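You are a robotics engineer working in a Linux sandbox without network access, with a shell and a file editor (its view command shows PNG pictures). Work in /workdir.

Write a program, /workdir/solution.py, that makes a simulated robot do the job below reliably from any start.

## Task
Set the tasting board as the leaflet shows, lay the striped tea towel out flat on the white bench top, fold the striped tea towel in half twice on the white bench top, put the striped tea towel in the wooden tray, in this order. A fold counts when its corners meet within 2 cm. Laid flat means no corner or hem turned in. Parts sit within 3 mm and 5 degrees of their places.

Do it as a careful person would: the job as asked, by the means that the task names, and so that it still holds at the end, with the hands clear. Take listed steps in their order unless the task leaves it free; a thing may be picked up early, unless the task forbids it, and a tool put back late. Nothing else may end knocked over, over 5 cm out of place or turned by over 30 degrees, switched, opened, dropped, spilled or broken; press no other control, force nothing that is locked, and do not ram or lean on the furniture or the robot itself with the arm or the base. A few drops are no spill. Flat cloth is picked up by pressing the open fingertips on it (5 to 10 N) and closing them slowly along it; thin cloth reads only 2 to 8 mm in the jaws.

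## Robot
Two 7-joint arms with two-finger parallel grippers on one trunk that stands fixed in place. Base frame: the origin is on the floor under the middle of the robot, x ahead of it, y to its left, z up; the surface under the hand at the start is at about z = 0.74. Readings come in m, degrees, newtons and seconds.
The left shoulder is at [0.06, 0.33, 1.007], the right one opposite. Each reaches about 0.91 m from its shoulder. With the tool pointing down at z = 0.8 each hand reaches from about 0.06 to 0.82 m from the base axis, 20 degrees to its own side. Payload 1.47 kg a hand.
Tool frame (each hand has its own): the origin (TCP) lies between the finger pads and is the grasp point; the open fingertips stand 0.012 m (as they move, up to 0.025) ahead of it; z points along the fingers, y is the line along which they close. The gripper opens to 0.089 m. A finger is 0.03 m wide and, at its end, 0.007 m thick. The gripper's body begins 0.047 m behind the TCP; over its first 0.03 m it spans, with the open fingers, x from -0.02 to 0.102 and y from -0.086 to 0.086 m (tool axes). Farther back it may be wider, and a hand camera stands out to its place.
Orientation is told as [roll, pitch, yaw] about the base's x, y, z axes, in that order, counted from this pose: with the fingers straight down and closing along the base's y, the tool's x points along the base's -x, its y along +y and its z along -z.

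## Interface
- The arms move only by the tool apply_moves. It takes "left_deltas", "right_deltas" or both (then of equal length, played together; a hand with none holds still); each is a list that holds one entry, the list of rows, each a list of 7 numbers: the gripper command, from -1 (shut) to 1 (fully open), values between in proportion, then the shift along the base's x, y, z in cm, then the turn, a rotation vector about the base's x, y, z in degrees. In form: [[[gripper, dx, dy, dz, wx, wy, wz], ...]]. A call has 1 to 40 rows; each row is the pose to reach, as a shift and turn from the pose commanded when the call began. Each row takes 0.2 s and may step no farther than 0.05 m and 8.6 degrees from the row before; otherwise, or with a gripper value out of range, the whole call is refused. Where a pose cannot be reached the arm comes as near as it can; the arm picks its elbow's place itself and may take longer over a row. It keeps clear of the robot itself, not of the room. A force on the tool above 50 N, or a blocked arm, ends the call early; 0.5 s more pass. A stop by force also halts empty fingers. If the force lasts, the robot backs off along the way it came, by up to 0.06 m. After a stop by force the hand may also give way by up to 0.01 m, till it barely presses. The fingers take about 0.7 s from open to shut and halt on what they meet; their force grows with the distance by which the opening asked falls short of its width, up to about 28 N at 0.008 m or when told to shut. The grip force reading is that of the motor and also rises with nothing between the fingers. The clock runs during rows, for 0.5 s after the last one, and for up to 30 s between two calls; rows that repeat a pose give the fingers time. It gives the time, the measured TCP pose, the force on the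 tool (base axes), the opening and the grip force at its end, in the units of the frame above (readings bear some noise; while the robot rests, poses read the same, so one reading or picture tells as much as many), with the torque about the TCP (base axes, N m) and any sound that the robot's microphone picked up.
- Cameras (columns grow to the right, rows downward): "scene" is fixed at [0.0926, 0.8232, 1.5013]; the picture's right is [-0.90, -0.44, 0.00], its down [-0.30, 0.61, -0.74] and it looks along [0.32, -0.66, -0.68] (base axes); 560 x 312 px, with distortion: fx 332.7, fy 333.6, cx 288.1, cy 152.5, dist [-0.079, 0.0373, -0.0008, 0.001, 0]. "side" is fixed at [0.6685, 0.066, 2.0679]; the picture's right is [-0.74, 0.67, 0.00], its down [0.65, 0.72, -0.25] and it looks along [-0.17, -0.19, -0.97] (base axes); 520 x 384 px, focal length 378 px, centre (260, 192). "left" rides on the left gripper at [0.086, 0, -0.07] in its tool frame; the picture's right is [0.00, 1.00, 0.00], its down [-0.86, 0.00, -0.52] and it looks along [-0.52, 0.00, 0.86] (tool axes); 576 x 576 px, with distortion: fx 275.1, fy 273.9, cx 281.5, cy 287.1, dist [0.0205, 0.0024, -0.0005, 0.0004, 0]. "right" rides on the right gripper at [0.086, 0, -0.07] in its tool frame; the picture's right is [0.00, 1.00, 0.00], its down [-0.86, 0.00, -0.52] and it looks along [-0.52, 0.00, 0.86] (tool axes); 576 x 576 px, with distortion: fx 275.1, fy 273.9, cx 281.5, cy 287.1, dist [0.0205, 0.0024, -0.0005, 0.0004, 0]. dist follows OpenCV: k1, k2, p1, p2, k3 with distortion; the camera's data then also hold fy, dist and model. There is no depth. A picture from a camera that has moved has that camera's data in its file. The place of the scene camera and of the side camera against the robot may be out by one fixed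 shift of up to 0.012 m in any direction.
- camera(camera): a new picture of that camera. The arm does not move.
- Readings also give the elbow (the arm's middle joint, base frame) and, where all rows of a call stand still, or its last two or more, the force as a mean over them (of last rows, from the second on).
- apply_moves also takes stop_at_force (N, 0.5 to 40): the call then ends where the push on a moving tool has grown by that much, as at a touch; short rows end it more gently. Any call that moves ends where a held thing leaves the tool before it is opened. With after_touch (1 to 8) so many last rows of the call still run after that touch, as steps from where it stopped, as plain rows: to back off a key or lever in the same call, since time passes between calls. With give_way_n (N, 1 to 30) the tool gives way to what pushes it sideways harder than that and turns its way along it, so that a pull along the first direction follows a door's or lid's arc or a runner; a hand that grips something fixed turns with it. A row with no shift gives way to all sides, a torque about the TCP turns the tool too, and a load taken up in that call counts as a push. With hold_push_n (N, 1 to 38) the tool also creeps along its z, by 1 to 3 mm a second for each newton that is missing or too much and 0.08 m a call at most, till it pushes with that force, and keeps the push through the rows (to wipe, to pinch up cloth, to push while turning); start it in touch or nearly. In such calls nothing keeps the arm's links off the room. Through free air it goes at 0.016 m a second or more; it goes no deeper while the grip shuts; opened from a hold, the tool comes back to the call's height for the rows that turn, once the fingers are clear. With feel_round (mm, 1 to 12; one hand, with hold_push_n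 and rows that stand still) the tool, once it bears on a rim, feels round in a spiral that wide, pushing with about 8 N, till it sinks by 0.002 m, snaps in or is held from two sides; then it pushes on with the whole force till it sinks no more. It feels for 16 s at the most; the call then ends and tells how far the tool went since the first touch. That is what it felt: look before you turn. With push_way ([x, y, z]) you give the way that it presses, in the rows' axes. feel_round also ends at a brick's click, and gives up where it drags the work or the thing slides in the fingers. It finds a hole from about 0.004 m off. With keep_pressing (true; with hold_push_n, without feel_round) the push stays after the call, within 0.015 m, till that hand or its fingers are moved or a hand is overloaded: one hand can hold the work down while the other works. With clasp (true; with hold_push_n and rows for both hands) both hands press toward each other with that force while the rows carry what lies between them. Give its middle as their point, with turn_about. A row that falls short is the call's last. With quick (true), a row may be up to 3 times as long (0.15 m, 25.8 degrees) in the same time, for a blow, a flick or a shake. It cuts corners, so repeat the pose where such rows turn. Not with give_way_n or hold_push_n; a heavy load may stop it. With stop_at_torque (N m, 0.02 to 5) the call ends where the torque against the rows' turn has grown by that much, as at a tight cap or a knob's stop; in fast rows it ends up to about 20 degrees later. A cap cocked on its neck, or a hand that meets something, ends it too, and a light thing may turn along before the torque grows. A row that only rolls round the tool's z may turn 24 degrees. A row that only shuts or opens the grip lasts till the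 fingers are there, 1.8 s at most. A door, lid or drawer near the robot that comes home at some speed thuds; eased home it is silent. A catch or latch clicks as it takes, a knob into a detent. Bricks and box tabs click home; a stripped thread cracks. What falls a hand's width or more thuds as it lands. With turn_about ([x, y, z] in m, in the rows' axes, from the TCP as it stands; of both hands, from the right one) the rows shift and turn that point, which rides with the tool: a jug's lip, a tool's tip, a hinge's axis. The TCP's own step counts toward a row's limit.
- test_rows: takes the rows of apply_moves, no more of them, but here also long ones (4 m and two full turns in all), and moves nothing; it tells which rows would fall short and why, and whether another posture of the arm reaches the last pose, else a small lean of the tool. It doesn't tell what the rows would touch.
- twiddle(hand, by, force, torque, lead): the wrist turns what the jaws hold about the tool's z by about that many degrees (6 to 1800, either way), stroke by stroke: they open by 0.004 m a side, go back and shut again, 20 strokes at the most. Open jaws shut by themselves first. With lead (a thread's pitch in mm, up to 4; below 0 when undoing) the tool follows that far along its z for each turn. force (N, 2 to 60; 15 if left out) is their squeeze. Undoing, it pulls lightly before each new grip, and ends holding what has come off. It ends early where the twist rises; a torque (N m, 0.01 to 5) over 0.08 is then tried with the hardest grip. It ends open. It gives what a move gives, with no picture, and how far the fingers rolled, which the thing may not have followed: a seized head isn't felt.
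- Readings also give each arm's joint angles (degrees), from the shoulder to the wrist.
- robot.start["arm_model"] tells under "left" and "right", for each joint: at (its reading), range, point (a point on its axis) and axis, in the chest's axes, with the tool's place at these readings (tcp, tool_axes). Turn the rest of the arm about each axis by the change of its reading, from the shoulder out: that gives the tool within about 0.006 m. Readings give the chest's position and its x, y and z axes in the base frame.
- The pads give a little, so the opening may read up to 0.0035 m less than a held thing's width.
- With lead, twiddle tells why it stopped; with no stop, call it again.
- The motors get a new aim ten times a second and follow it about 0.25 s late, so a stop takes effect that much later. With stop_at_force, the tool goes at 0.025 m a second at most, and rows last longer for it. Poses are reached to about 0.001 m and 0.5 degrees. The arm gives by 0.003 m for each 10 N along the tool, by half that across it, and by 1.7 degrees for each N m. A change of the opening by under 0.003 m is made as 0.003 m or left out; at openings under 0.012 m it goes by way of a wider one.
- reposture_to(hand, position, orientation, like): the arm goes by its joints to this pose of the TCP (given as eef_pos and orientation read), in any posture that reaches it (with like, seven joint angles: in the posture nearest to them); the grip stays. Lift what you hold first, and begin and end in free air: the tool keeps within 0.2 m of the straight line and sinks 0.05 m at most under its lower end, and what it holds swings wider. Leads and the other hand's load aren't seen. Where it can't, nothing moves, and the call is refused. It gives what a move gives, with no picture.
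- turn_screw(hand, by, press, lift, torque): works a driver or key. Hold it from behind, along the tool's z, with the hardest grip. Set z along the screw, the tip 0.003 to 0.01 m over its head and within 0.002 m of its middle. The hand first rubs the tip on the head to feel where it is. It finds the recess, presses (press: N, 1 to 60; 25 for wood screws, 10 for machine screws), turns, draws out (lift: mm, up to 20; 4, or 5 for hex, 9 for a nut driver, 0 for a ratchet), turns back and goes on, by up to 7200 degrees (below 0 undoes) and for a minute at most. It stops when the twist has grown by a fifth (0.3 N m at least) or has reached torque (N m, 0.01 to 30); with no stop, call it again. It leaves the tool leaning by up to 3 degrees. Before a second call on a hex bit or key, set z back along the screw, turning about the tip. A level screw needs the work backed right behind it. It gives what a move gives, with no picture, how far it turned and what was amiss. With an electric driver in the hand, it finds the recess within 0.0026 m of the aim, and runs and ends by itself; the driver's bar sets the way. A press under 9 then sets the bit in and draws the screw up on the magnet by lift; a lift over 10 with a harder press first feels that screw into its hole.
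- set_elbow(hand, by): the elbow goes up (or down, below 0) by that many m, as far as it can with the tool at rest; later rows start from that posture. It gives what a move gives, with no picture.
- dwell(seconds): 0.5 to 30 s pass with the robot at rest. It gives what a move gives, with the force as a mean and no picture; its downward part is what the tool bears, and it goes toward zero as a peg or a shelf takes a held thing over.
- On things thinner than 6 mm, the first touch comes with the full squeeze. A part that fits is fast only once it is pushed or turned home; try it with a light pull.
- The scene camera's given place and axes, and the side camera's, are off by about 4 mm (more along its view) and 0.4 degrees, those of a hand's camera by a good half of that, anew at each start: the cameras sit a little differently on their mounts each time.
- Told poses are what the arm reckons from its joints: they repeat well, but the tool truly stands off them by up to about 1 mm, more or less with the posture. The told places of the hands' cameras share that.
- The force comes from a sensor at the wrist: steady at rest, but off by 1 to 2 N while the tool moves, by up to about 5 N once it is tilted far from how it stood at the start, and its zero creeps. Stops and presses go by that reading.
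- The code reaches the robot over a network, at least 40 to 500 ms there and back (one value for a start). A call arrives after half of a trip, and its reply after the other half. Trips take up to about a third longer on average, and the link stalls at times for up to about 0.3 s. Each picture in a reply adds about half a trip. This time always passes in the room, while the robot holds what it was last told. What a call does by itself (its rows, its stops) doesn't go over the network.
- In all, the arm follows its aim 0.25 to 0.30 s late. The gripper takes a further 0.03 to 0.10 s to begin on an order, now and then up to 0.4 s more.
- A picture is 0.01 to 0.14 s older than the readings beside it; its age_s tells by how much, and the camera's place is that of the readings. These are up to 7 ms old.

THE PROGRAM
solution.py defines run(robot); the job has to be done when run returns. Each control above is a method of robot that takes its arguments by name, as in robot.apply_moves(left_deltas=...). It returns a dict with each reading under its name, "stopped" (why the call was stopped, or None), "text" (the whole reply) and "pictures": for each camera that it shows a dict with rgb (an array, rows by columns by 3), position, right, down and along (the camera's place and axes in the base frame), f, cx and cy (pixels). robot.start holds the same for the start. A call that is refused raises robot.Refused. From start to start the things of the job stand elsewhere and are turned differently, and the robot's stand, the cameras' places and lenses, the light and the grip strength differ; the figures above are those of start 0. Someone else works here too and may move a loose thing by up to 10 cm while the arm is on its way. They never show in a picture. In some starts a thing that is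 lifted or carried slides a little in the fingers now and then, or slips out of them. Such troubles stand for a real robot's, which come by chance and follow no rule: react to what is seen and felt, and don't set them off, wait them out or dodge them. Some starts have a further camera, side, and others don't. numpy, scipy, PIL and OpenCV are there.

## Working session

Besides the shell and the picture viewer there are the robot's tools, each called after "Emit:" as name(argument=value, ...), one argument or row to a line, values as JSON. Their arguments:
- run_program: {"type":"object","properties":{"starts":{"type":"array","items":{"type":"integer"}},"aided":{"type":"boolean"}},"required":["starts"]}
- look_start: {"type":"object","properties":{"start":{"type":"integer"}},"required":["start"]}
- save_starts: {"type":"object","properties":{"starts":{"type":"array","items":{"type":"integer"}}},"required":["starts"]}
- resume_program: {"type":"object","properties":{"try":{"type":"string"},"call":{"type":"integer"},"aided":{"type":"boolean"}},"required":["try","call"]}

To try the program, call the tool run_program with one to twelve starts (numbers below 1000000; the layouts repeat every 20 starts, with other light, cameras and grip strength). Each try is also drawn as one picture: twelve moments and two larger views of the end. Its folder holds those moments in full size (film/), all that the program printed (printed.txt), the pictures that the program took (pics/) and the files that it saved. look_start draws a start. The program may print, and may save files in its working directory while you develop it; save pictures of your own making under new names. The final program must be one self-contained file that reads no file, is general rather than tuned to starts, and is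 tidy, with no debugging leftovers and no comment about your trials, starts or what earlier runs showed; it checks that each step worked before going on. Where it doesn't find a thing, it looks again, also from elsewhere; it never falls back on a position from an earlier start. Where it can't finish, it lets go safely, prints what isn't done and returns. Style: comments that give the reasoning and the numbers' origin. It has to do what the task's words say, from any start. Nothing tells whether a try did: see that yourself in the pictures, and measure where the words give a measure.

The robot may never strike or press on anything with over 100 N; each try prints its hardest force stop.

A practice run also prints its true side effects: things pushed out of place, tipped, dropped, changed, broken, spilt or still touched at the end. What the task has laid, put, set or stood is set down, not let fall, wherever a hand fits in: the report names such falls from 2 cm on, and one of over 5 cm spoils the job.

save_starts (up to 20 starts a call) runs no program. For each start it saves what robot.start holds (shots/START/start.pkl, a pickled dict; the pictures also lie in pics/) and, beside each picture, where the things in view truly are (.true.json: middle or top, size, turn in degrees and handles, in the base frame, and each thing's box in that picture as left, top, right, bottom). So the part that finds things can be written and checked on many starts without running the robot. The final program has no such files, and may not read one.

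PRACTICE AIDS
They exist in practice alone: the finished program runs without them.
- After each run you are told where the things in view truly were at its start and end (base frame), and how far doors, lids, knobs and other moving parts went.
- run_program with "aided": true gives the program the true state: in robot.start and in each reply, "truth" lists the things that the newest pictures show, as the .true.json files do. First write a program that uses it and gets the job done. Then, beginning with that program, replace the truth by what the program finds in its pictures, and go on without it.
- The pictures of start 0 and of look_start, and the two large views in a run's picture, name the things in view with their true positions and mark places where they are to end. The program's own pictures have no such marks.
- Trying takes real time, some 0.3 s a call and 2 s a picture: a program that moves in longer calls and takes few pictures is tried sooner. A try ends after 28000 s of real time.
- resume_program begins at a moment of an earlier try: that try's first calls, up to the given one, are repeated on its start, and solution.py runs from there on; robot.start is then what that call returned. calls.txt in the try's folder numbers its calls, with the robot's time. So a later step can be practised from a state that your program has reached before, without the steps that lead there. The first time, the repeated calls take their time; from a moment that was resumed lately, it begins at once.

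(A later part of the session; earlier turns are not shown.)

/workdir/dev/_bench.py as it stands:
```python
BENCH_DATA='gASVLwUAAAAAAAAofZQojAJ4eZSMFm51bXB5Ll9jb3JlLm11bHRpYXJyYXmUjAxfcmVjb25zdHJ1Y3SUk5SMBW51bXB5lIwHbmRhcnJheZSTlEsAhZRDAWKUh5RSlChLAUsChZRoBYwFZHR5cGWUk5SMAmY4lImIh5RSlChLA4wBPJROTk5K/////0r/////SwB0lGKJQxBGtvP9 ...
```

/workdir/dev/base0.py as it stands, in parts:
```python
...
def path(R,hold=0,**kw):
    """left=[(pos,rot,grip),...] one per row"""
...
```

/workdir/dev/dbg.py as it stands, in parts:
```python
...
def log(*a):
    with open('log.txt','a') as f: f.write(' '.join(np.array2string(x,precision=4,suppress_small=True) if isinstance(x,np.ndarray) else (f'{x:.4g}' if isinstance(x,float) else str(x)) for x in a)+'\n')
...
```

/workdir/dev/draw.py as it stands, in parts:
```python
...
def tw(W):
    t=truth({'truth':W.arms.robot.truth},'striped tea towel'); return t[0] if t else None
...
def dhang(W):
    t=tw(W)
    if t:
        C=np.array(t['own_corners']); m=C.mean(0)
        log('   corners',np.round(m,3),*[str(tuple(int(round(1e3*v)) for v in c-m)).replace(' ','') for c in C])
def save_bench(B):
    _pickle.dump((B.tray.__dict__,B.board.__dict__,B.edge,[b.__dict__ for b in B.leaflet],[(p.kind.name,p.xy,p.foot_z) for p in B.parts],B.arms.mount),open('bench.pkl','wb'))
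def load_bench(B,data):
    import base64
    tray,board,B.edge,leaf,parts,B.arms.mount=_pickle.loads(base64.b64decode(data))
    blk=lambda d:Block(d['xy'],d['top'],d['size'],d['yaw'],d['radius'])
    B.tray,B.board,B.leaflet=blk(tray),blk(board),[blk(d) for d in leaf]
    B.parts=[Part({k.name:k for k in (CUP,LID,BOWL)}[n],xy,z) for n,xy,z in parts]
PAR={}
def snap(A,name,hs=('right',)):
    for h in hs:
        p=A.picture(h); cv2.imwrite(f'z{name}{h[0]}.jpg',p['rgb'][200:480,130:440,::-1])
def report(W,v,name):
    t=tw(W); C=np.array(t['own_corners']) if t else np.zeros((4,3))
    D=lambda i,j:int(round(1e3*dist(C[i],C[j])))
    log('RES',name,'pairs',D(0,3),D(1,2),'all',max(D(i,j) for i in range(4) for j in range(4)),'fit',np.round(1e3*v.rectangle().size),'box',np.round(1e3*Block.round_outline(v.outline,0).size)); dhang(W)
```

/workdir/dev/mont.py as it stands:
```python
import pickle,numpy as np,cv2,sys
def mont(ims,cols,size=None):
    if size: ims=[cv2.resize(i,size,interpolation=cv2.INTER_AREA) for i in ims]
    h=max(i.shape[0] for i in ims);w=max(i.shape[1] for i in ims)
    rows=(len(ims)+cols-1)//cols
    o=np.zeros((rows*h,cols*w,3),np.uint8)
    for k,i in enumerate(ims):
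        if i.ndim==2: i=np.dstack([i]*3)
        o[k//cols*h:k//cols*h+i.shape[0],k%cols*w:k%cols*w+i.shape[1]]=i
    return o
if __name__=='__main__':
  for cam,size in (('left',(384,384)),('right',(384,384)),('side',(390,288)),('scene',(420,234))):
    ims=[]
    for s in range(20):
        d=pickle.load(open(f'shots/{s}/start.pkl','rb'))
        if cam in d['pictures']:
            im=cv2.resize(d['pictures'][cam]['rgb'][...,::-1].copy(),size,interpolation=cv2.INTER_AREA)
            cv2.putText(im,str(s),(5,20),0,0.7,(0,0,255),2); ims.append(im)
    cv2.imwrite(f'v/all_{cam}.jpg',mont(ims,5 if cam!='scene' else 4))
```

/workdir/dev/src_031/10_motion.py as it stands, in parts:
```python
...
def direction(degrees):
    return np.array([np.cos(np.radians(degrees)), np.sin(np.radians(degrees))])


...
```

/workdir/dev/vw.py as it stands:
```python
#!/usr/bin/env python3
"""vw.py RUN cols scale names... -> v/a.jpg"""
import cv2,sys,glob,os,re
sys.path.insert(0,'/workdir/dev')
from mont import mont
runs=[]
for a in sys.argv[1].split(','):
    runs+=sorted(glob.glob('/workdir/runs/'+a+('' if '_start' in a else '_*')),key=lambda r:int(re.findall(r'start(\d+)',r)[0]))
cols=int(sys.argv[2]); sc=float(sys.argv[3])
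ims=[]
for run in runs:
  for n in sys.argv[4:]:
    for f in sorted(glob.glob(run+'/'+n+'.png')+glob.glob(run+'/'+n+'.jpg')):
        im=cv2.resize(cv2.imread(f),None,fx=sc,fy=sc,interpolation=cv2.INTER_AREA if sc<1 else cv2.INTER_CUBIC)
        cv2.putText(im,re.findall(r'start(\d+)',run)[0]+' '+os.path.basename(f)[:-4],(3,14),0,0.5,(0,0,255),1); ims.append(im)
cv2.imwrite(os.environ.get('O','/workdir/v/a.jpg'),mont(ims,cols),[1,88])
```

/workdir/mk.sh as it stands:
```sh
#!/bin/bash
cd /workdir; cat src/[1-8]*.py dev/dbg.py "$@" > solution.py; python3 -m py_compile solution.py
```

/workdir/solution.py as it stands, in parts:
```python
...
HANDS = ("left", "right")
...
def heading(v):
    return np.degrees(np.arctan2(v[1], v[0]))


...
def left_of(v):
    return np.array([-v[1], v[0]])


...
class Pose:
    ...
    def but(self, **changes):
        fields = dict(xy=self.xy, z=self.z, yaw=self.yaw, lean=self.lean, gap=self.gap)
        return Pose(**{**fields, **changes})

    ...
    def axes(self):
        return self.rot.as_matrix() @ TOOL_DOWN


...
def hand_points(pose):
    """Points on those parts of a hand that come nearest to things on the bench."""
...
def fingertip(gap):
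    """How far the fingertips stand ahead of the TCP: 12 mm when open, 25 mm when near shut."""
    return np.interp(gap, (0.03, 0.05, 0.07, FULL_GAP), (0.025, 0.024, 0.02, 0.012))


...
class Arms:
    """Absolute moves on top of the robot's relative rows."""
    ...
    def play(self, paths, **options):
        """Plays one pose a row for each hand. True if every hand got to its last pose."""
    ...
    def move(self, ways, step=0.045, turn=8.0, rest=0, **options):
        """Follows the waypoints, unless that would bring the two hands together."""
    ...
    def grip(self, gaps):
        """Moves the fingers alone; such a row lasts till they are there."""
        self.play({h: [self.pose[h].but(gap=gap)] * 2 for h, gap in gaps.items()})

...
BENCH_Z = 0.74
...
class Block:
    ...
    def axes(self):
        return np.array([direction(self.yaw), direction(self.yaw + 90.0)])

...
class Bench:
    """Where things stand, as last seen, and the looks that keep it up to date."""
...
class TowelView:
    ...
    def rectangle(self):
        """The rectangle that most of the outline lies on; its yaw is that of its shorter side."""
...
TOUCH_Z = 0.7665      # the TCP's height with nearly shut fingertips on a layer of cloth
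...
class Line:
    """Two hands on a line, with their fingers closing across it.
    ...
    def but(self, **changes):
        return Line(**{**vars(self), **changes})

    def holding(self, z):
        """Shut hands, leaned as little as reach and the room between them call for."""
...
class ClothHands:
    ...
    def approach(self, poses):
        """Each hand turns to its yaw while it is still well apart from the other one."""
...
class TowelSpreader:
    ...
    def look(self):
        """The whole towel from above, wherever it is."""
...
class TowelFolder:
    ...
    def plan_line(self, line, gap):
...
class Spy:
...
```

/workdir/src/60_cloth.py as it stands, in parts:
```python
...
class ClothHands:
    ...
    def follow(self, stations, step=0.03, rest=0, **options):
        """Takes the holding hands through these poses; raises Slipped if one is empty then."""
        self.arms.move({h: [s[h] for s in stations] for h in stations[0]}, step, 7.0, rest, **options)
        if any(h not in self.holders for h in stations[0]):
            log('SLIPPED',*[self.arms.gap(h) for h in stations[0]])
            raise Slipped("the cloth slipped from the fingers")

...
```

Emit:
resume_program(
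  try="032_start8",
  call=189,
  aided=true,
)

```text
start 8: the program ran to its end; ended at 583 s after 36 calls; force stops 0; side effects: none; picture: runs/039_start8/film.png
truly, at the start (base frame, m): tasting board middle [0.524, 0.118, 0.749], turned 106.0 degrees; brewing cup middle [0.497, 0.322, 0.768], turned -82.0 degrees; china lid middle [0.433, 0.419, 0.754], turned 178.0 degrees; tasting bowl middle [0.361, 0.05, 0.759], turned -70.0 degrees; tasting bowl middle [0.383, 0.283, 0.759], turned 55.0 degrees; tasting bowl middle [0.608, 0.324, 0.759], turned -44.0 degrees; striped tea towel middle [0.513, -0.127, 0.759], its own corners [[0.415, -0.148, 0.741], [0.499, -0.173, 0.741], [0.575, -0.02, 0.742], [0.468, -0.05, 0.741]], 21% lying open; white bench top top [0.646, -0.11, 0.74], turned -90.0 degrees; towel tray top [0.486, -0.47, 0.745], turned -90.0 degrees; leaflet middle [0.84, 0.258, 0.873], turned -93.0 degrees
truly, at the end (base frame, m): tasting board middle [0.523, 0.118, 0.749], turned 106.0 degrees; brewing cup middle [0.499, 0.073, 0.779], turned -79.0 degrees; china lid middle [0.499, 0.073, 0.814], turned -180.0 degrees; tasting bowl middle [0.546, 0.162, 0.771], turned -46.0 degrees; tasting bowl middle [0.567, 0.093, 0.771], turned -178.0 degrees; tasting bowl middle [0.479, 0.142, 0.771], turned 45.0 degrees; striped tea towel middle [0.58, -0.167, 0.747], its own corners [[0.643, -0.106, 0.741], [0.635, -0.067, 0.76], [0.651, -0.078, 0.746], [0.653, -0.078, 0.741]], 25% lying open; white bench top top [0.646, -0.11, 0.74], turned -90.0 degrees; towel tray top [0.486, -0.47, 0.745], turned -90.0 degrees
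```

```bash
cd /workdir; ls -ld --time-style=full-iso runs/038* runs/039*; python3 dev/fa.py 038 039 | cut -c1-200; python3 dev/vw.py 038,039 6 0.85 'z*'
```

```text
drwxr-xr-x 4 agent agent 4096 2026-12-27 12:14:19.769701495 +0000 runs/038_start8
drwxr-xr-x 4 agent agent 4096 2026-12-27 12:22:01.273723558 +0000 runs/039_start8
038_start8
  f1        147,  3       148, -3      -147, -2      -148,  2     (order: bottom..top)
   moved    -25,  1,  0   -23,  0,  0    30,  2,  0    29,  3, -2  {'g': (0.08, 0.025, 0.075), 'off': 0.002, 'inset': 0.019} stroke 0.08 0.025 0.0255 0.0249
   moved    -29,  3,  0   -28,  4,  0    26,  0, -1    26,  0,  1 
   moved    -61,  1,  0   -52,  1, -1    60,  2,  0    60,  2, -1  stroke 0.075 0 0.0043 0.0049
   rel       25, 20,  8     4,  3,-14    -6, -3,  1   -23,-19,  5  hang 0
   rel        3,  8,  5    17,  3,  0    -2, -5, -3   -18, -6, -3  lay 0 0
   rel       21, 18, 10     4,  2,-13    -8, -4,  2   -18,-16,  1  hang 0
   rel       -3,  2,  7    15,  1, -0    -5, -1, -2    -7, -2, -4  lay 45 0.02
   rel       13, 12, 14    13,  4,-11    -2,  2,  1   -24,-18, -4  hang 45
   rel       -6,  2,  7    16,  2, -0    -3, -1, -2    -7, -2, -4  lay 45 0.02
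   rel       -6,  2,  7    15,  2, -0    -4, -1, -2    -6, -3, -4  open
   rel       -6,  2,  7    16,  2, -0    -3, -1, -2    -6, -3, -4  RES f2 pairs 4 23 all 23 fit [145. 197.] box [150. 201.]
039_start8
  f1        147,  3       148, -3      -147, -2      -148,  2     (order: bottom..top)
   moved    -25,  2, -1   -24,  1,  0    31,  2,  0    31,  2,  0  {'g': (0.08, 0.025, 0.075), 'off': -0.006, 'inset': 0.019} stroke 0.08 0.025 0.0244 0.0232
   moved    -31,  3, -1   -30,  4, -1    28, -0, -2    27, -1,  1 
   moved    -61,  4,  0   -55,  4,  0    59,  2,  0    59,  1,  2  stroke 0.075 0 0.0113 0.0128
   rel       16, 16, 14     8,  6, -3     2,  2,-11   -26,-24,  0  hang 0
   rel       -9, 16,  7     4, 13, -1     8, 13, -3    -2,-42, -3  lay 0 0
   rel       13, 19, 14     4,  7, -4    -3,  2, -9   -13,-28, -1  hang 0
   rel      -11,  8, 11     6,  7,  2     5,  8, -4     0,-23, -9  lay 45 0.02
   rel       13, 24, 20     1,  3, -4    -4,  1,-12   -10,-29, -4  hang 45
   rel      -17,  9, 12     2,  6, -1     5,  7, -6    10,-22, -6  lay 45 0.02
   rel      -17,  9, 12     2,  6, -1     5,  7, -6     9,-22, -6  open
   rel      -17,  8, 13     3,  6, -1     4,  7, -6    10,-22, -6  RES f2 pairs 30 24 all 44 fit [143. 200.] box [145. 207.]
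```

View /workdir/v/a.jpg

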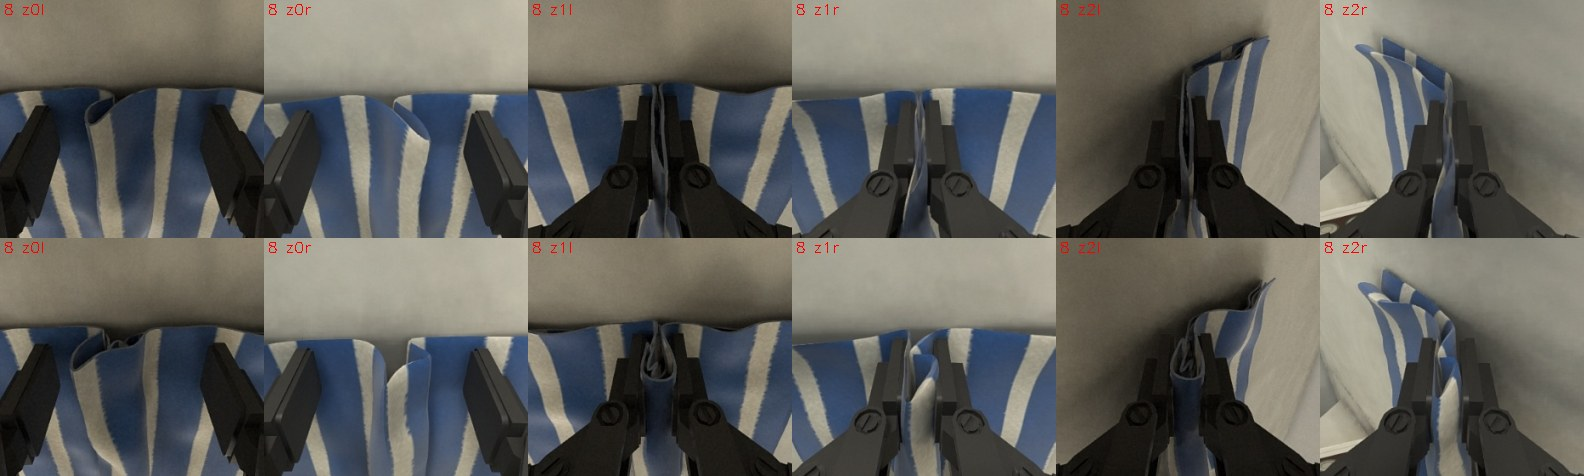

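```bash
cd /workdir && for r in runs/031* runs/032*; do python3 - $r <<'P'
import sys,re
t=open(sys.argv[1]+'/log.txt').read()
out=[];ctx=''
for l in t.split('\n'):
    if l.startswith(('take','HEM','mount','RES')): ctx=l[:9].replace(' ','')
    if l.startswith('pinched'): out.append(ctx+':'+'/'.join(str(int(round(1e4*float(x)))) for x in l.split()[1:]))
print(sys.argv[1][5:],' '.join(o for o in out if o.startswith(('HEM','mount','RES')) or re.match(r'take.(8[5-9]|9)',o)))
P
done
```

```text
031_start0 takel88:32 takel95:28 takel91:32 takel92:32 takel88:63
031_start1 takel87:48 takel88:28 takel91:28 takel87:31 taker86:36 takel88:31 takel92:28 taker87:31 takel85:31 takel86:28
031_start10 takel94:29 takel91:53 taker88:31 takel90:31 takel88:29
031_start13 takel97:27 taker93:37 takel94:37 takel96:44 takel94:24 taker86:48 takel86:31 takel92:44 taker88:41 takel87:27 takel93:48 taker88:44
031_start14 taker91:0 taker91:28 mount[0:25/28 RESf1pa:76 RESf2pa:0
031_start17 taker91:26
031_start18 takel90:29 takel88:32 taker96:32 taker89:29 takel91:29 takel89:29 takel93:23 takel86:29 takel91:29 takel91:29 takel93:29 taker93:29 takel86:32
031_start3 taker88:32 mount[0:23/23 RESf1pa:113 RESf2pa:32
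031_start4 takel93:32 mount[0:29/29 RESf1pa:36 RESf2pa:23
031_start5 takel93:52 takel93:30 takel93:30 taker91:30 takel89:59 takel93:33 taker90:30 takel90:30 taker91:33 takel89:33 taker89:30
031_start8 takel95:32
031_start9 takel89:76 takel86:32 taker87:28 mount[-0:24/40 RESf1pa:112 RESf2pa:28
032_start0 taker87:28 taker93:35 takel92:32 taker89:32
032_start1 takel89:112 taker86:53
032_start10 taker92:31 taker91:36 takel89:29
032_start13 takel97:31 takel94:31 taker91:31 mount[-0:31/31 RESf1pa:92 RESf1pa:48 RESf2pa:88
032_start14 takel93:28 taker91:28 taker90:28 mount[0:31/25 RESf1pa:81 RESf1pa:109 RESf2pa:25
032_start17 takel95:26 taker92:26 takel92:40 takel90:26 taker91:26 takel90:26 taker85:36
032_start18 takel91:32 taker87:29 taker94:29 HEM:29/29 mount[-0:29/29 RESf1pa:101 RESf1pa:43 RESf2pa:36
032_start3 taker86:29 takel92:29 taker93:41 HEM:23/32 mount[0:41/32 RESf1pa:81 RESf2pa:84
032_start4 takel92:32 taker93:29 takel93:23 taker93:29 taker92:16 taker92:7 taker92:79 taker88:29
032_start5 taker89:44
032_start8 takel95:32 taker91:32 mount[-0:29/29 RESf1pa:55 RESf2pa:49
032_start9 takel91:28 taker92:32 HEM:32/28 mount[-0:40/36 RESf1pa:36 RESf1pa:44 RESf2pa:36
```

```bash
cd /workdir && grep -o "gap2=[^ ]*" runs/031_start3/solution.py | head -2; grep -n "#" runs/038_start8/log.txt | cut -c1-60 | awk '{print $3,$4,$5,$6}' | paste -sd' ' | cut -c1-900
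cat > dev/r7.py <<'E'
def tipped(line,tip,up,way,roll):
    out={}
    for h,p in line.but(middle=tip).holding(TOUCH_Z+up).items():
        p=p.but(lean=p.lean-roll*way); p=p.but(xy=p.xy+0.025*np.sin(np.radians(roll))*way)
        out[h]=p.but(z=p.z+BENCH_Z+0.002+up-hand_points(p.but(gap=0.004))[:,2].min())
    return out
def stroke(A,gs0,push=7,n=7):
    sh=[1]*4+list(np.linspace(1,0.15,n)[1:])+[0]*3
    A.play({h:[A.pose[h].but(gap=g*s,z=A.pose[h].z+fingertip(g*s)-fingertip(g),xy=A.pose[h].xy+(0.0002*(k%2)*(k>3),0)) for k,s in enumerate(sh)] for h,g in gs0.items()},hold_push_n=push)
    log('stroke',*[f'{g}:{A.gap(h)}' for h,g in gs0.items()])
def run(robot):
    S=Spy(robot); A=Arms(S); B=Bench(A); load_bench(B,BENCH_DATA); save_bench(B); A.mount['right']=np.array([-0.001,0.0004,-0.0002,-0.0018,-0.0004,0.0004])
    try:
        W=TowelSpreader(B); log('TOWEL call',S.n,'origin',W.origin,'mid',W.middle)
        F=TowelFolder(W); H=W.hands
        v=W.look(); report(W,v,'f1'); shape=v.rectangle()
        along=shape.axes[0]*np.sign(shape.axes[0,0]); across=left_of(along)
        for k,(d,gap,e) in enumerate(SERIES):
            C=np.array(tw(W)['own_corners']); side=C[np.argsort(C[:,:2]@across)[2:]]; top=side[np.argmax(side[:,2]),:2]
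            mid=shape.xy+((top-shape.xy)@across-d-e)*across
            line=Line(mid,heading(along),shape.size[0]-0.038,{"left":180.0,"right":0.0})
            poses=F.plan_line(line,gap); poses={h:p.but(z=p.z+fingertip(gap)-0.025-0.007) for h,p in poses.items()}
            if k: A.move({h:[p.but(z=0.815),p.but(z=p.z+0.012)] for h,p in poses.items()},step=0.025,rest=1)
            else: H.approach(poses)
            log('d',d,'e',e); stroke(A,dict.fromkeys(HANDS,gap)); dhang(W); snap(A,str(k),('left',))
            A.grip({h:0.03 for h in HANDS}); A.move({h:A.pose[h].but(z=0.815) for h in HANDS}); dhang(W)
    except Exception as e:
        import traceback; log(traceback.format_exc())
E
echo "SERIES=((0.245,0.05,0.0),(0.147,0.05,0.005),(0.049,0.05,-0.004))" > dev/_p.py
./mk.sh dev/draw.py dev/_bench.py dev/_p.py dev/r7.py
```

```text
gap2=0.058,off2=ch(0.0058,-0.0058),low=0.007,open=0.035,gap3=0.06,inside=ch(0.03,0.04),sweep=ch(1,1,0),push3=6)
500.6s/3 apply r n3 camera right   505.5s/13 apply r n16 509.6s/21 apply l n16 512.3s/28 apply l n9 516.4s/55 apply {'hold_push_n': 7} 518.0s/65 apply l n2 519.6s/72 apply l n2 521.0s/77 apply l n2 camera left   camera right   536.0s/152 apply {'hold_push_n': 7} camera left   camera right   539.8s/181 apply l n9 543.2s/205 apply l n12 545.9s/223 apply l n9 548.0s/240 apply l n5 550.2s/254 apply l n7 553.8s/283 apply l n13 556.4s/301 apply l n5 559.1s/320 apply l n9 562.0s/339 apply l n10 camera left   camera right   564.8s/355 apply l n2 567.5s/367 apply l n9 570.5s/370 apply l n7 572.0s/373 apply l n3 576.7s/380 apply l n15 579.9s/386 repos {'hand': 'left', 581.4s/389 apply r n3 584.3s/393 apply r n10 588.2s/400 repos {'hand': 'right', 591.9s/406 apply r n14 camera right  
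```

Emit:
resume_program(
  try="032_start8",
  call=189,
  aided=true,
)

```text
start 8: the program ran to its end; ended at 501 s after 2 calls; force stops 0; side effects: none; picture: runs/040_start8/film.png
truly, at the start (base frame, m): tasting board middle [0.524, 0.118, 0.749], turned 106.0 degrees; brewing cup middle [0.497, 0.322, 0.768], turned -82.0 degrees; china lid middle [0.433, 0.419, 0.754], turned 178.0 degrees; tasting bowl middle [0.361, 0.05, 0.759], turned -70.0 degrees; tasting bowl middle [0.383, 0.283, 0.759], turned 55.0 degrees; tasting bowl middle [0.608, 0.324, 0.759], turned -44.0 degrees; striped tea towel middle [0.513, -0.127, 0.759], its own corners [[0.415, -0.148, 0.741], [0.499, -0.173, 0.741], [0.575, -0.02, 0.742], [0.468, -0.05, 0.741]], 21% lying open; white bench top top [0.646, -0.11, 0.74], turned -90.0 degrees; towel tray top [0.486, -0.47, 0.745], turned -90.0 degrees; leaflet middle [0.84, 0.258, 0.873], turned -93.0 degrees
truly, at the end (base frame, m): tasting board middle [0.523, 0.118, 0.749], turned 106.0 degrees; brewing cup middle [0.499, 0.073, 0.779], turned -79.0 degrees; china lid middle [0.499, 0.073, 0.814], turned -180.0 degrees; tasting bowl middle [0.546, 0.162, 0.771], turned -46.0 degrees; tasting bowl middle [0.567, 0.093, 0.771], turned -178.0 degrees; tasting bowl middle [0.479, 0.142, 0.771], turned 45.0 degrees; striped tea towel middle [0.497, -0.146, 0.742], its own corners [[0.416, 0.012, 0.747], [0.671, -0.135, 0.75], [0.669, -0.141, 0.745], [0.414, 0.008, 0.743]], 51% lying open; white bench top top [0.646, -0.11, 0.74], turned -90.0 degrees; towel tray top [0.486, -0.47, 0.745], turned -90.0 degrees
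```

```bash
cd /workdir; python3 dev/fa.py 040 | cut -c1-200; tail -3 runs/040*/log.txt | cut -c1-200; echo "SERIES=((0.245,0.074,0.0),(0.147,0.074,0.005),(0.049,0.074,-0.004))" > dev/_p.py
./mk.sh dev/draw.py dev/_bench.py dev/_p.py dev/r7.py
```

```text
040_start8
  f1        147,  3       148, -3      -147, -2      -148,  2     (order: bottom..top)
    raise Failed("the towel's middle is out of reach")
<run_path>.Failed: the towel's middle is out of reach
```

Emit:
resume_program(
  try="032_start8",
  call=189,
  aided=true,
)

```text
start 8: the program ran to its end; ended at 501 s after 2 calls; force stops 0; side effects: none; picture: runs/041_start8/film.png
truly, at the start (base frame, m): tasting board middle [0.524, 0.118, 0.749], turned 106.0 degrees; brewing cup middle [0.497, 0.322, 0.768], turned -82.0 degrees; china lid middle [0.433, 0.419, 0.754], turned 178.0 degrees; tasting bowl middle [0.361, 0.05, 0.759], turned -70.0 degrees; tasting bowl middle [0.383, 0.283, 0.759], turned 55.0 degrees; tasting bowl middle [0.608, 0.324, 0.759], turned -44.0 degrees; striped tea towel middle [0.513, -0.127, 0.759], its own corners [[0.415, -0.148, 0.741], [0.499, -0.173, 0.741], [0.575, -0.02, 0.742], [0.468, -0.05, 0.741]], 21% lying open; white bench top top [0.646, -0.11, 0.74], turned -90.0 degrees; towel tray top [0.486, -0.47, 0.745], turned -90.0 degrees; leaflet middle [0.84, 0.258, 0.873], turned -93.0 degrees
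truly, at the end (base frame, m): tasting board middle [0.523, 0.118, 0.749], turned 106.0 degrees; brewing cup middle [0.499, 0.073, 0.779], turned -79.0 degrees; china lid middle [0.499, 0.073, 0.814], turned -180.0 degrees; tasting bowl middle [0.546, 0.162, 0.771], turned -46.0 degrees; tasting bowl middle [0.567, 0.093, 0.771], turned -178.0 degrees; tasting bowl middle [0.479, 0.142, 0.771], turned 45.0 degrees; striped tea towel middle [0.497, -0.146, 0.742], its own corners [[0.416, 0.012, 0.747], [0.671, -0.135, 0.75], [0.669, -0.141, 0.745], [0.414, 0.008, 0.743]], 51% lying open; white bench top top [0.646, -0.11, 0.74], turned -90.0 degrees; towel tray top [0.486, -0.47, 0.745], turned -90.0 degrees
```

```bash
cd /workdir; python3 dev/fa.py 041 | cut -c1-200;  python3 dev/vw.py 040,041 6 0.85 'z*'
```

```text
041_start8
  f1        147,  3       148, -3      -147, -2      -148,  2     (order: bottom..top)Traceback (most recent call last):
  File "/workdir/dev/vw.py", line 16, in <module>
    cv2.imwrite(os.environ.get('O','/workdir/v/a.jpg'),mont(ims,cols),[1,88])
                                                       ~~~~^^^^^^^^^^
  File "/workdir/dev/mont.py", line 4, in mont
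    h=max(i.shape[0] for i in ims);w=max(i.shape[1] for i in ims)
ValueError: max() iterable argument is empty
```

View /workdir/v/a.jpg

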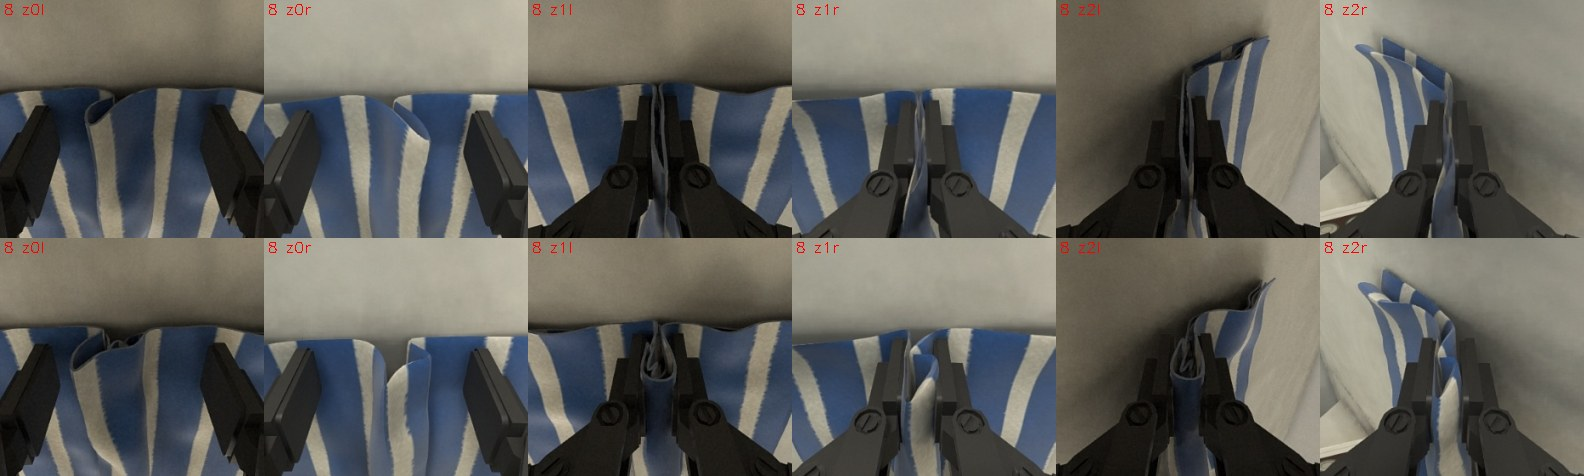

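```bash
cd /workdir && echo "SERIES=((0.1838,0.05,0.0),(0.1103,0.05,0.005),(0.049,0.05,-0.004))" > dev/_p.py
./mk.sh dev/draw.py dev/_bench.py dev/_p.py dev/r7.py
```

```text
(no output)
```

Emit:
resume_program(
  try="032_start8",
  call=189,
  aided=true,
)

```text
start 8: the program ran to its end; ended at 552 s after 19 calls; force stops 0; side effects: none; picture: runs/042_start8/film.png
truly, at the start (base frame, m): tasting board middle [0.524, 0.118, 0.749], turned 106.0 degrees; brewing cup middle [0.497, 0.322, 0.768], turned -82.0 degrees; china lid middle [0.433, 0.419, 0.754], turned 178.0 degrees; tasting bowl middle [0.361, 0.05, 0.759], turned -70.0 degrees; tasting bowl middle [0.383, 0.283, 0.759], turned 55.0 degrees; tasting bowl middle [0.608, 0.324, 0.759], turned -44.0 degrees; striped tea towel middle [0.513, -0.127, 0.759], its own corners [[0.415, -0.148, 0.741], [0.499, -0.173, 0.741], [0.575, -0.02, 0.742], [0.468, -0.05, 0.741]], 21% lying open; white bench top top [0.646, -0.11, 0.74], turned -90.0 degrees; towel tray top [0.486, -0.47, 0.745], turned -90.0 degrees; leaflet middle [0.84, 0.258, 0.873], turned -93.0 degrees
truly, at the end (base frame, m): tasting board middle [0.523, 0.118, 0.749], turned 106.0 degrees; brewing cup middle [0.499, 0.073, 0.779], turned -79.0 degrees; china lid middle [0.499, 0.073, 0.814], turned -180.0 degrees; tasting bowl middle [0.546, 0.162, 0.771], turned -46.0 degrees; tasting bowl middle [0.567, 0.093, 0.771], turned -178.0 degrees; tasting bowl middle [0.479, 0.142, 0.771], turned 45.0 degrees; striped tea towel middle [0.503, -0.146, 0.744], its own corners [[0.454, 0.0, 0.746], [0.665, -0.13, 0.749], [0.662, -0.134, 0.745], [0.449, -0.005, 0.742]], 45% lying open; white bench top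 top [0.646, -0.11, 0.74], turned -90.0 degrees; towel tray top [0.486, -0.47, 0.745], turned -90.0 degrees; wooden tray middle [0.486, -0.47, 0.752], turned -90.0 degrees
```

```bash
cd /workdir; python3 dev/fa.py 042 | cut -c1-200; tail -3 runs/042*/log.txt | cut -c1-200; python3 dev/vw.py 042 6 0.85 'z*'
```

```text
042_start8
  f1        147,  3       148, -3      -147, -2      -148,  2     (order: bottom..top)
   moved    -17,  2, -1   -18,  2, -1    23,  3,  0    22,  4, -1  d 0.1838 e 0 stroke 0.05:0.0119 0.05:0.0113
   moved     -9,  2, -1   -10,  3,  0    16,  4, -1    15,  3,  1 
   moved     -9,  2, -1   -10,  3, -1    43,  8,  0    42,  7,  2  d 0.1103 e 0.005 stroke 0.05:0.0084 0.05:0.0061
   moved     -8,  1, -1    -9,  3,  0    34,  8, -1    33,  7,  2 
   moved     -8,  1, -1   -10,  3, -1    46,  2,  0    48,  3,  6  d 0.049 e -0.004 stroke 0.05:0.0116 0.05:0.0049
   moved     -7,  2, -1    -9,  3,  0    38,  7, -1    40,  9, -1 
  #18 550.4s/219 apply  l n2 [0.4757, -0.0448, 0.7687] [0.2, 6.8, -119.8] F[-1.05, 0.48, 0.07] g0.0299/0.1 J[42, 33, 1, 105, -10, 43, 112] r n2 [0.3939, -0.1802, 0.768] [0.3, -6.8, 60.3] F[-0.49, -0.0
  #19 551.9s/223 apply  l n3 [0.4739, -0.0424, 0.8089] [0.1, 7.1, -119.9] F[-1.1, 0.3, -1.0] g0.0299/0.1 J[42, 28, 1, 105, -10, 48, 111] r n3 [0.3925, -0.1809, 0.8115] [0.2, -6.8, 60.3] F[-0.1, 0.2, -
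   corners [ 0.558 -0.067  0.746] (-103,67,0) (108,-63,3) (105,-67,-1) (-108,62,-4)
```

```bash
cd /workdir && python3 - <<'E'
import cv2,glob,sys
sys.path.insert(0,'dev')
from mont import mont
fs=sorted(glob.glob('runs/042*/pics/*left.png'))+sorted(glob.glob('runs/037*/pics/*left.png'))[1:2]+sorted(glob.glob('runs/038*/pics/*left.png'))[:2]
print(fs)
cv2.imwrite('v/a.jpg',mont([cv2.resize(cv2.imread(f)[270:430,220:350],None,fx=2.5,fy=2.5,interpolation=cv2.INTER_CUBIC) for f in fs],6))
E
```

```text
['runs/042_start8/pics/239_left.png', 'runs/042_start8/pics/245_left.png', 'runs/042_start8/pics/250_left.png', 'runs/037_start8/pics/242_left.png', 'runs/038_start8/pics/242_left.png', 'runs/038_start8/pics/246_left.png']
```

View /workdir/v/a.jpg

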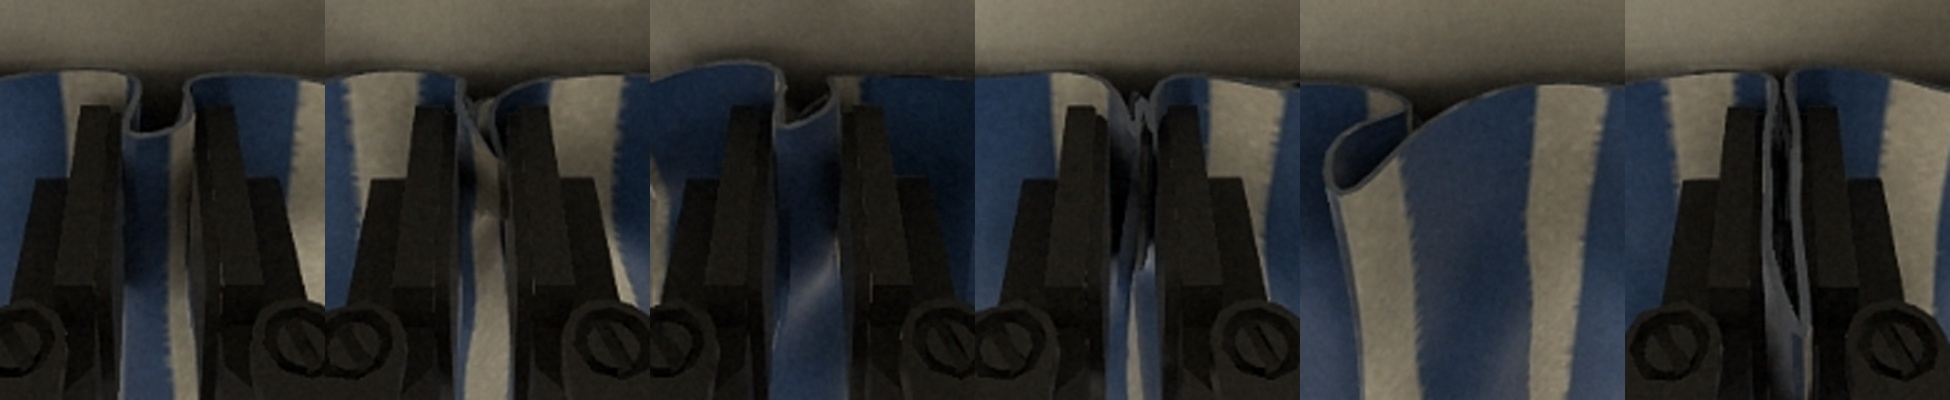

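```bash
cd /workdir && cat > dev/r8.py <<'E'
def tipped(line,tip,up,way,roll):
    out={}
    for h,p in line.but(middle=tip).holding(TOUCH_Z+up).items():
        p=p.but(lean=p.lean-roll*way); p=p.but(xy=p.xy+0.025*np.sin(np.radians(roll))*way)
        out[h]=p.but(z=p.z+BENCH_Z+0.002+up-hand_points(p.but(gap=0.004))[:,2].min())
    return out
def stroke(A,hands,g0,g1,push=7):
    n=max(3,int(np.ceil((g0-g1)/0.008)))
    gs=[g0]*4+list(np.linspace(g0,g1,n+1)[1:])+[g1]*2
    A.play({h:[A.pose[h].but(gap=g,z=A.pose[h].z+fingertip(g)-fingertip(g0),xy=A.pose[h].xy+(0.0002*(k%2)*(k>3),0)) for k,g in enumerate(gs)] for h in hands},hold_push_n=push)
    log('stroke',g0,g1,*[A.gap(h) for h in hands])
def grip2(F,shape):
    A,H=F.arms,F.hands; P=PAR
    along=shape.axes[0]*np.sign(shape.axes[0,0]); gs=P['g']
    line=Line(shape.xy+P['off']*left_of(along),heading(along),shape.size[0]-2*P['inset'],{"left":180.0,"right":0.0})
    poses=F.plan_line(line,gs[0][0]); poses={h:p.but(z=p.z+fingertip(gs[0][0])-0.025-0.007) for h,p in poses.items()}; H.approach(poses)
    for k,(g0,g1) in enumerate(gs):
        if k:
            A.move({h:A.pose[h].but(z=A.pose[h].z+0.008) for h in HANDS},step=0.01)
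            A.grip({h:g0 for h in HANDS})
            A.move({h:A.pose[h].but(z=A.pose[h].z-0.005) for h in HANDS},step=0.01)
            if k==len(gs)-1: snap(A,'0',('left',))
        stroke(A,HANDS,g0,g1,P['push']); 
        if k<len(gs)-1: A.pose={h:p.but(gap=g1) for h,p in A.pose.items()}
        dhang(F.spreader)
    snap(A,'1',('left',))
    H.follow([line.holding(0.81),line.holding(0.89)],step=0.02,rest=1); log('up'); dhang(F.spreader)
    return line
def lay2(F,line,end,way,roll0,roll,drag,L,low=0.006):
    H=F.hands
    H.follow([tipped(line,end-(L+drag+0.01)*way,L+0.025,way,roll0)],step=0.025,rest=3); log('hang',roll0); dhang(F.spreader)
    H.follow([tipped(line,end-b*way,u,way,r) for b,u,r in ((L+drag-0.02,L-0.02,roll0+0.15*(roll-roll0)),(drag+0.03,0.03,roll0+0.8*(roll-roll0)),(drag,low,roll),(0,low,roll))],step=0.02,rest=1); log('lay',roll,drag); dhang(F.spreader)
def run(robot):
    S=Spy(robot); A=Arms(S); B=Bench(A); load_bench(B,BENCH_DATA); save_bench(B); A.mount['right']=np.array([-0.001,0.0004,-0.0002,-0.0018,-0.0004,0.0004])
    PAR.update(EXP)
    try:
        W=TowelSpreader(B); log('TOWEL call',S.n,'origin',W.origin,'mid',W.middle)
        F=TowelFolder(W); H=W.hands
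        v=W.look(); report(W,v,'f1'); log(PAR)
        line=grip2(F,v.rectangle()); way=direction(line.heading-90); end=line.middle+0.06*way
        g=PAR['g']; L=0.147-sum(a-b for a,b in g)/2
        lay2(F,line,end,way,0,45,0.02,L)
        A.grip({h:0.025 for h in HANDS}); log('open')
        A.move({h:[A.pose[h].but(xy=A.pose[h].xy+0.05*way,z=A.pose[h].z+0.03)] for h in HANDS},step=0.015); dhang(W)
    except Exception as e:
        import traceback; log(traceback.format_exc())
E
echo "EXP=dict(g=((0.06,0.025),(0.045,0.025),(0.045,0.025),(0.045,0)),off=-0.006,inset=0.019,push=7)" > dev/_p.py
./mk.sh dev/draw.py dev/_bench.py dev/_p.py dev/r8.py
```

```text
(no output)
```

Emit:
resume_program(
  try="032_start8",
  call=189,
  aided=true,
)

```text
start 8: the program ran to its end; ended at 556 s after 25 calls; force stops 0; side effects: tasting towel is still touched; picture: runs/043_start8/film.png
truly, at the start (base frame, m): tasting board middle [0.524, 0.118, 0.749], turned 106.0 degrees; brewing cup middle [0.497, 0.322, 0.768], turned -82.0 degrees; china lid middle [0.433, 0.419, 0.754], turned 178.0 degrees; tasting bowl middle [0.361, 0.05, 0.759], turned -70.0 degrees; tasting bowl middle [0.383, 0.283, 0.759], turned 55.0 degrees; tasting bowl middle [0.608, 0.324, 0.759], turned -44.0 degrees; striped tea towel middle [0.513, -0.127, 0.759], its own corners [[0.415, -0.148, 0.741], [0.499, -0.173, 0.741], [0.575, -0.02, 0.742], [0.468, -0.05, 0.741]], 21% lying open; white bench top top [0.646, -0.11, 0.74], turned -90.0 degrees; towel tray top [0.486, -0.47, 0.745], turned -90.0 degrees; leaflet middle [0.84, 0.258, 0.873], turned -93.0 degrees
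truly, at the end (base frame, m): tasting board middle [0.523, 0.118, 0.749], turned 106.0 degrees; brewing cup middle [0.499, 0.073, 0.779], turned -79.0 degrees; china lid middle [0.499, 0.073, 0.814], turned -180.0 degrees; tasting bowl middle [0.546, 0.162, 0.771], turned -46.0 degrees; tasting bowl middle [0.567, 0.093, 0.771], turned -178.0 degrees; tasting bowl middle [0.479, 0.142, 0.771], turned 45.0 degrees; striped tea towel middle [0.478, -0.132, 0.757], its own corners [[0.451, -0.008, 0.741], [0.569, -0.086, 0.751], [0.504, -0.039, 0.741], [0.502, -0.039, 0.741]], 20% lying open; white bench top top [0.646, -0.11, 0.74], turned -90.0 degrees; towel tray top [0.486, -0.47, 0.745], turned -90.0 degrees; wooden tray middle [0.486, -0.47, 0.752], turned -90.0 degrees; leaflet middle [0.84, 0.258, 0.873], turned -93.0 degrees
```

```bash
cd /workdir; python3 dev/fa.py 043 | cut -c1-200; tail -2 runs/043*/log.txt | cut -c1-200; cat > dev/zl.py <<'E'
import cv2,glob,sys
sys.path.insert(0,'/workdir/dev')
from mont import mont
fs=sum((sorted(glob.glob(f'/workdir/runs/{r}*/z*l.jpg')) for r in sys.argv[1:]),[])
cv2.imwrite('/workdir/v/a.jpg',mont([cv2.resize(cv2.imread(f)[70:260,60:250],None,fx=1.6,fy=1.6,interpolation=cv2.INTER_CUBIC) for f in fs],6))
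E
python3 dev/zl.py 043
```

```text
043_start8
  f1        147,  3       148, -3      -147, -2      -148,  2     (order: bottom..top)
   moved    -17,  1,  0   -16,  1,  0    21,  3,  0    21,  3, -1  {'g': ((0.06, 0.025), (0.045, 0.025), (0.045, 0.025), (0.045 stroke 0.06 0.025 0.0232 0.0244
   moved    -24,  1,  0   -22,  1,  0    32,  3,  0    31,  3,  0  stroke 0.045 0.025 0.0232 0.0229
   moved    -35,  2,  0   -32,  1,  0    43,  4,  0    42,  4,  0  stroke 0.045 0.025 0.0229 0.022
   moved    -49,  1,  0   -44,  1, -1    59,  4,  0    60,  2, -2  stroke 0.045 0 0.0119 0.0064
   rel       28,  6, 17     6, -2, -9    -2, -0, -7   -33, -4, -2  up
   rel       32,  5, 18     4, -1, -9    -3,  1, -7   -33, -4, -1  hang 0
   rel       81,-11,  4   -10,  4, -3   -16,  0, -3   -55,  7,  2  lay 45 0.02
   rel       75, -6,  8    -4,  2, -2    -6,  1, -2   -65,  3, -2  open
  #25 555.8s/250 apply  l n5 [0.5406, -0.0823, 0.8185] [-20.0, 0.3, -120.0] F[-1.0, 0.0, -1.0] g0.0252/0.1 J[37, 72, 6, 24, -3, 102, 100] r n5 [0.47, -0.2229, 0.8193] [22.6, -0.2, 59.9] F[-0.2, 0.1, -
   corners [ 0.506 -0.043  0.744] (-55,35,-3) (62,-43,7) (-2,4,-3) (-4,4,-3)
```

View /workdir/v/a.jpg

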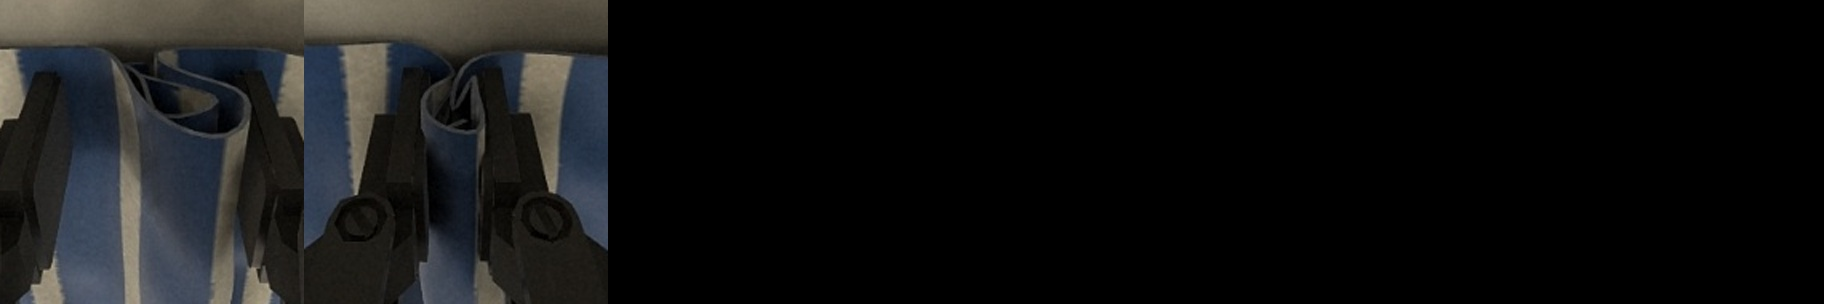

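```bash
cd /workdir && python3 dev/fa.py 032 | grep -v "^$" | cut -c1-130 | awk '/start/{n=0} {n++; if(n<=8) print}'; grep -h "FLAT" runs/032*/log.txt
```

```text
032_start13
  f1        154, -0       143,  0      -154, -4      -143,  4     (order: bottom..top)
   moved     -1,-10,  0    -0, -9,  0     1,-12,  0     3,-12,  0  pinched 0.0092
   moved    -10,-27,  0    -8,-24,  1     3,-32,  0     4,-33,  1 
   moved    -34,-12,  0   -27,-13,  0    32,-17,  0    41,-20, -1  pinched 0.0048
   rel        4,  8,  3    14, -5, -1    -1,  0,-18   -17, -3, 15 
   rel       30, 18, -3     1, -9, -3   -28, -5, -3    -3, -4, 10 
   rel       33, 16, -2     1, -8, -2   -28, -5, -2    -5, -3,  7  RES f2 pairs 24 40 all 64 fit [142. 191.] box [147. 217.]
032_start14
  f1        152,  1       143, -1      -154, -2      -142,  2     (order: bottom..top)
   moved     -1,-18,  1    -0,-15,  0     1,-16,  0     1,-16, -1  pinched 0.0081
   moved     -5,-26,  2    -3,-23,  0     2,-25,  0     5,-26,  1 
   moved    -31,-13,  2   -29,-12,  0    32,-13,  0    37,-16,  1  pinched 0.0109
   rel      -20, 53, 12    83,-68,-22   -30,-34,-22   -33, 49, 32 
   rel       10, 55, -1    52,-62, -1   -70,-46, -0     8, 53,  3 
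   rel       10, 54, -1    53,-62, -1   -70,-44, -0     6, 52,  3  RES f2 pairs 123 124 all 127 fit [171. 214.] box [201. 238.]
032_start18
  f1        143, -0       149,  0      -146,  0      -146,  0     (order: bottom..top)
   moved     -1,-14, -1    -0,-13,  0    -1,-11,  0    -1,-12,  0  pinched 0.0101
   moved     -6,-16,  0    -2,-15,  0     2,-16,  0     4,-20,  0 
   moved    -35, -2,  0   -26, -0,  0    40,  1,  0    43, -2,  0  pinched 0.0043
   rel       23, -2,  2     1, -2,-22   -11,  4,  8   -13,  0, 12 
   rel       18,  5, -2   -26, -3, -2     5,  2,  0     2, -3,  2 
   rel       19,  5, -1   -25, -3, -1     5,  2,  0     2, -4,  2  RES f2 pairs 45 6 all 45 fit [147. 195.] box [152. 203.]
032_start3
  f1        145,  2       150, -2      -147, -3       150, -2     (order: bottom..top)
   moved     -2,-14,  0    -1,-14,  0     1,-13,  0    -1,-14,  0  pinched 0.0081
   moved     -8,-31,  0    -7,-30,  0     1,-28,  0    -7,-30,  0 
   moved    -18,-27,  0   -10,-29,  0    16,-21,  0   -10,-29,  0  shut 0.0113
   rel      -13, 18,  8    69,-39,-15   -33,-15,-17    69,-39,-15 
   rel       14, 33,  0    28,-41,  0   -45,-24,  0    28,-41,  0 
   rel       14, 32,  0    31,-40,  0   -45,-22,  0    31,-40,  0  RES f2 pairs 74 69 all 80 fit [169. 192.] box [177. 213.]
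032_start8
  f1        147,  3       148, -3      -147, -2      -148,  2     (order: bottom..top)
   moved     -0, -6,  0    -0, -6,  0     4,-15, -1     3,-15,  1  pinched 0.0055
   moved     -2, -9, -1    -3, -9, -1     6,-20, -2     7,-22,  1 
   moved     -2,-10,  1    -3,-10,  0    23,-10, -1    23,-11,  3  shut 0.0061
   rel       21, -1,-12     8,  4,-18     0,  3, 10   -29, -6, 20 
   rel       -2,  2, -4   -17, -2, -4     9, -1,  2     9,  1,  8 
   rel       -1,  2, -5   -17,  0, -5     9, -2,  2    10, -1,  8  RES f2 pairs 6 16 all 30 fit [158. 195.] box [161. 200.]
032_start9
  f1        151,  1       142, -1      -152, -3      -141,  3     (order: bottom..top)
   moved     -1,-18,  1    -1,-15,  1     2,-16,  1     2,-15,  2  pinched 0.0036
   moved     -4,-25,  0    -3,-23,  1     3,-30,  1     2,-31,  2 
   moved    -34,-13,  0   -31,-13,  1    35,-16,  1    38,-19,  2  pinched 0.0044
   rel       19,  6, -1    11,  2, -5   -13, -3, -6   -18, -6, 13 
   rel       13,  5, -2    -4, -2, -2   -13,  0, -2     3, -4,  7 
   rel       12,  6, -2    -4, -2, -2   -12, -2, -2     3, -2,  6  RES f2 pairs 18 18 all 25 fit [133. 191.] box [139. 201.]
    v=W.spread_out(); log('FLAT',A.reply['clock'],*[f'{k}={PAR[k]}' for k in ('up','gapl','lmode','inside','roll','high','lean')])
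    v=W.spread_out(); log('FLAT',A.reply['clock'],*[f'{k}={PAR[k]}' for k in ('up','gapl','lmode','inside','roll','high','lean')])
    v=W.spread_out(); log('FLAT',A.reply['clock'],*[f'{k}={PAR[k]}' for k in ('up','gapl','lmode','inside','roll','high','lean')])
FLAT 466.3 up=0.05 gapl=0.058 lmode=press inside=0.035 roll=6 high=0.06 lean=25
FLAT 479.9 up=0.05 gapl=0.07 lmode=press inside=0.035 roll=0 high=0.08 lean=0
    v=W.spread_out(); log('FLAT',A.reply['clock'],*[f'{k}={PAR[k]}' for k in ('up','gapl','lmode','inside','roll','high','lean')])
FLAT 487.8 up=0.03 gapl=0.07 lmode=press inside=0.05 roll=6 high=0.06 lean=25
FLAT 497.7 up=0.05 gapl=0.07 lmode=shut inside=0.05 roll=6 high=0.08 lean=25
    v=W.spread_out(); log('FLAT',A.reply['clock'],*[f'{k}={PAR[k]}' for k in ('up','gapl','lmode','inside','roll','high','lean')])
    v=W.spread_out(); log('FLAT',A.reply['clock'],*[f'{k}={PAR[k]}' for k in ('up','gapl','lmode','inside','roll','high','lean')])
FLAT 437.9 up=0.03 gapl=0.058 lmode=shut inside=0.035 roll=0 high=0.08 lean=0
FLAT 397.7 up=0.05 gapl=0.07 lmode=press inside=0.035 roll=6 high=0.08 lean=25
```

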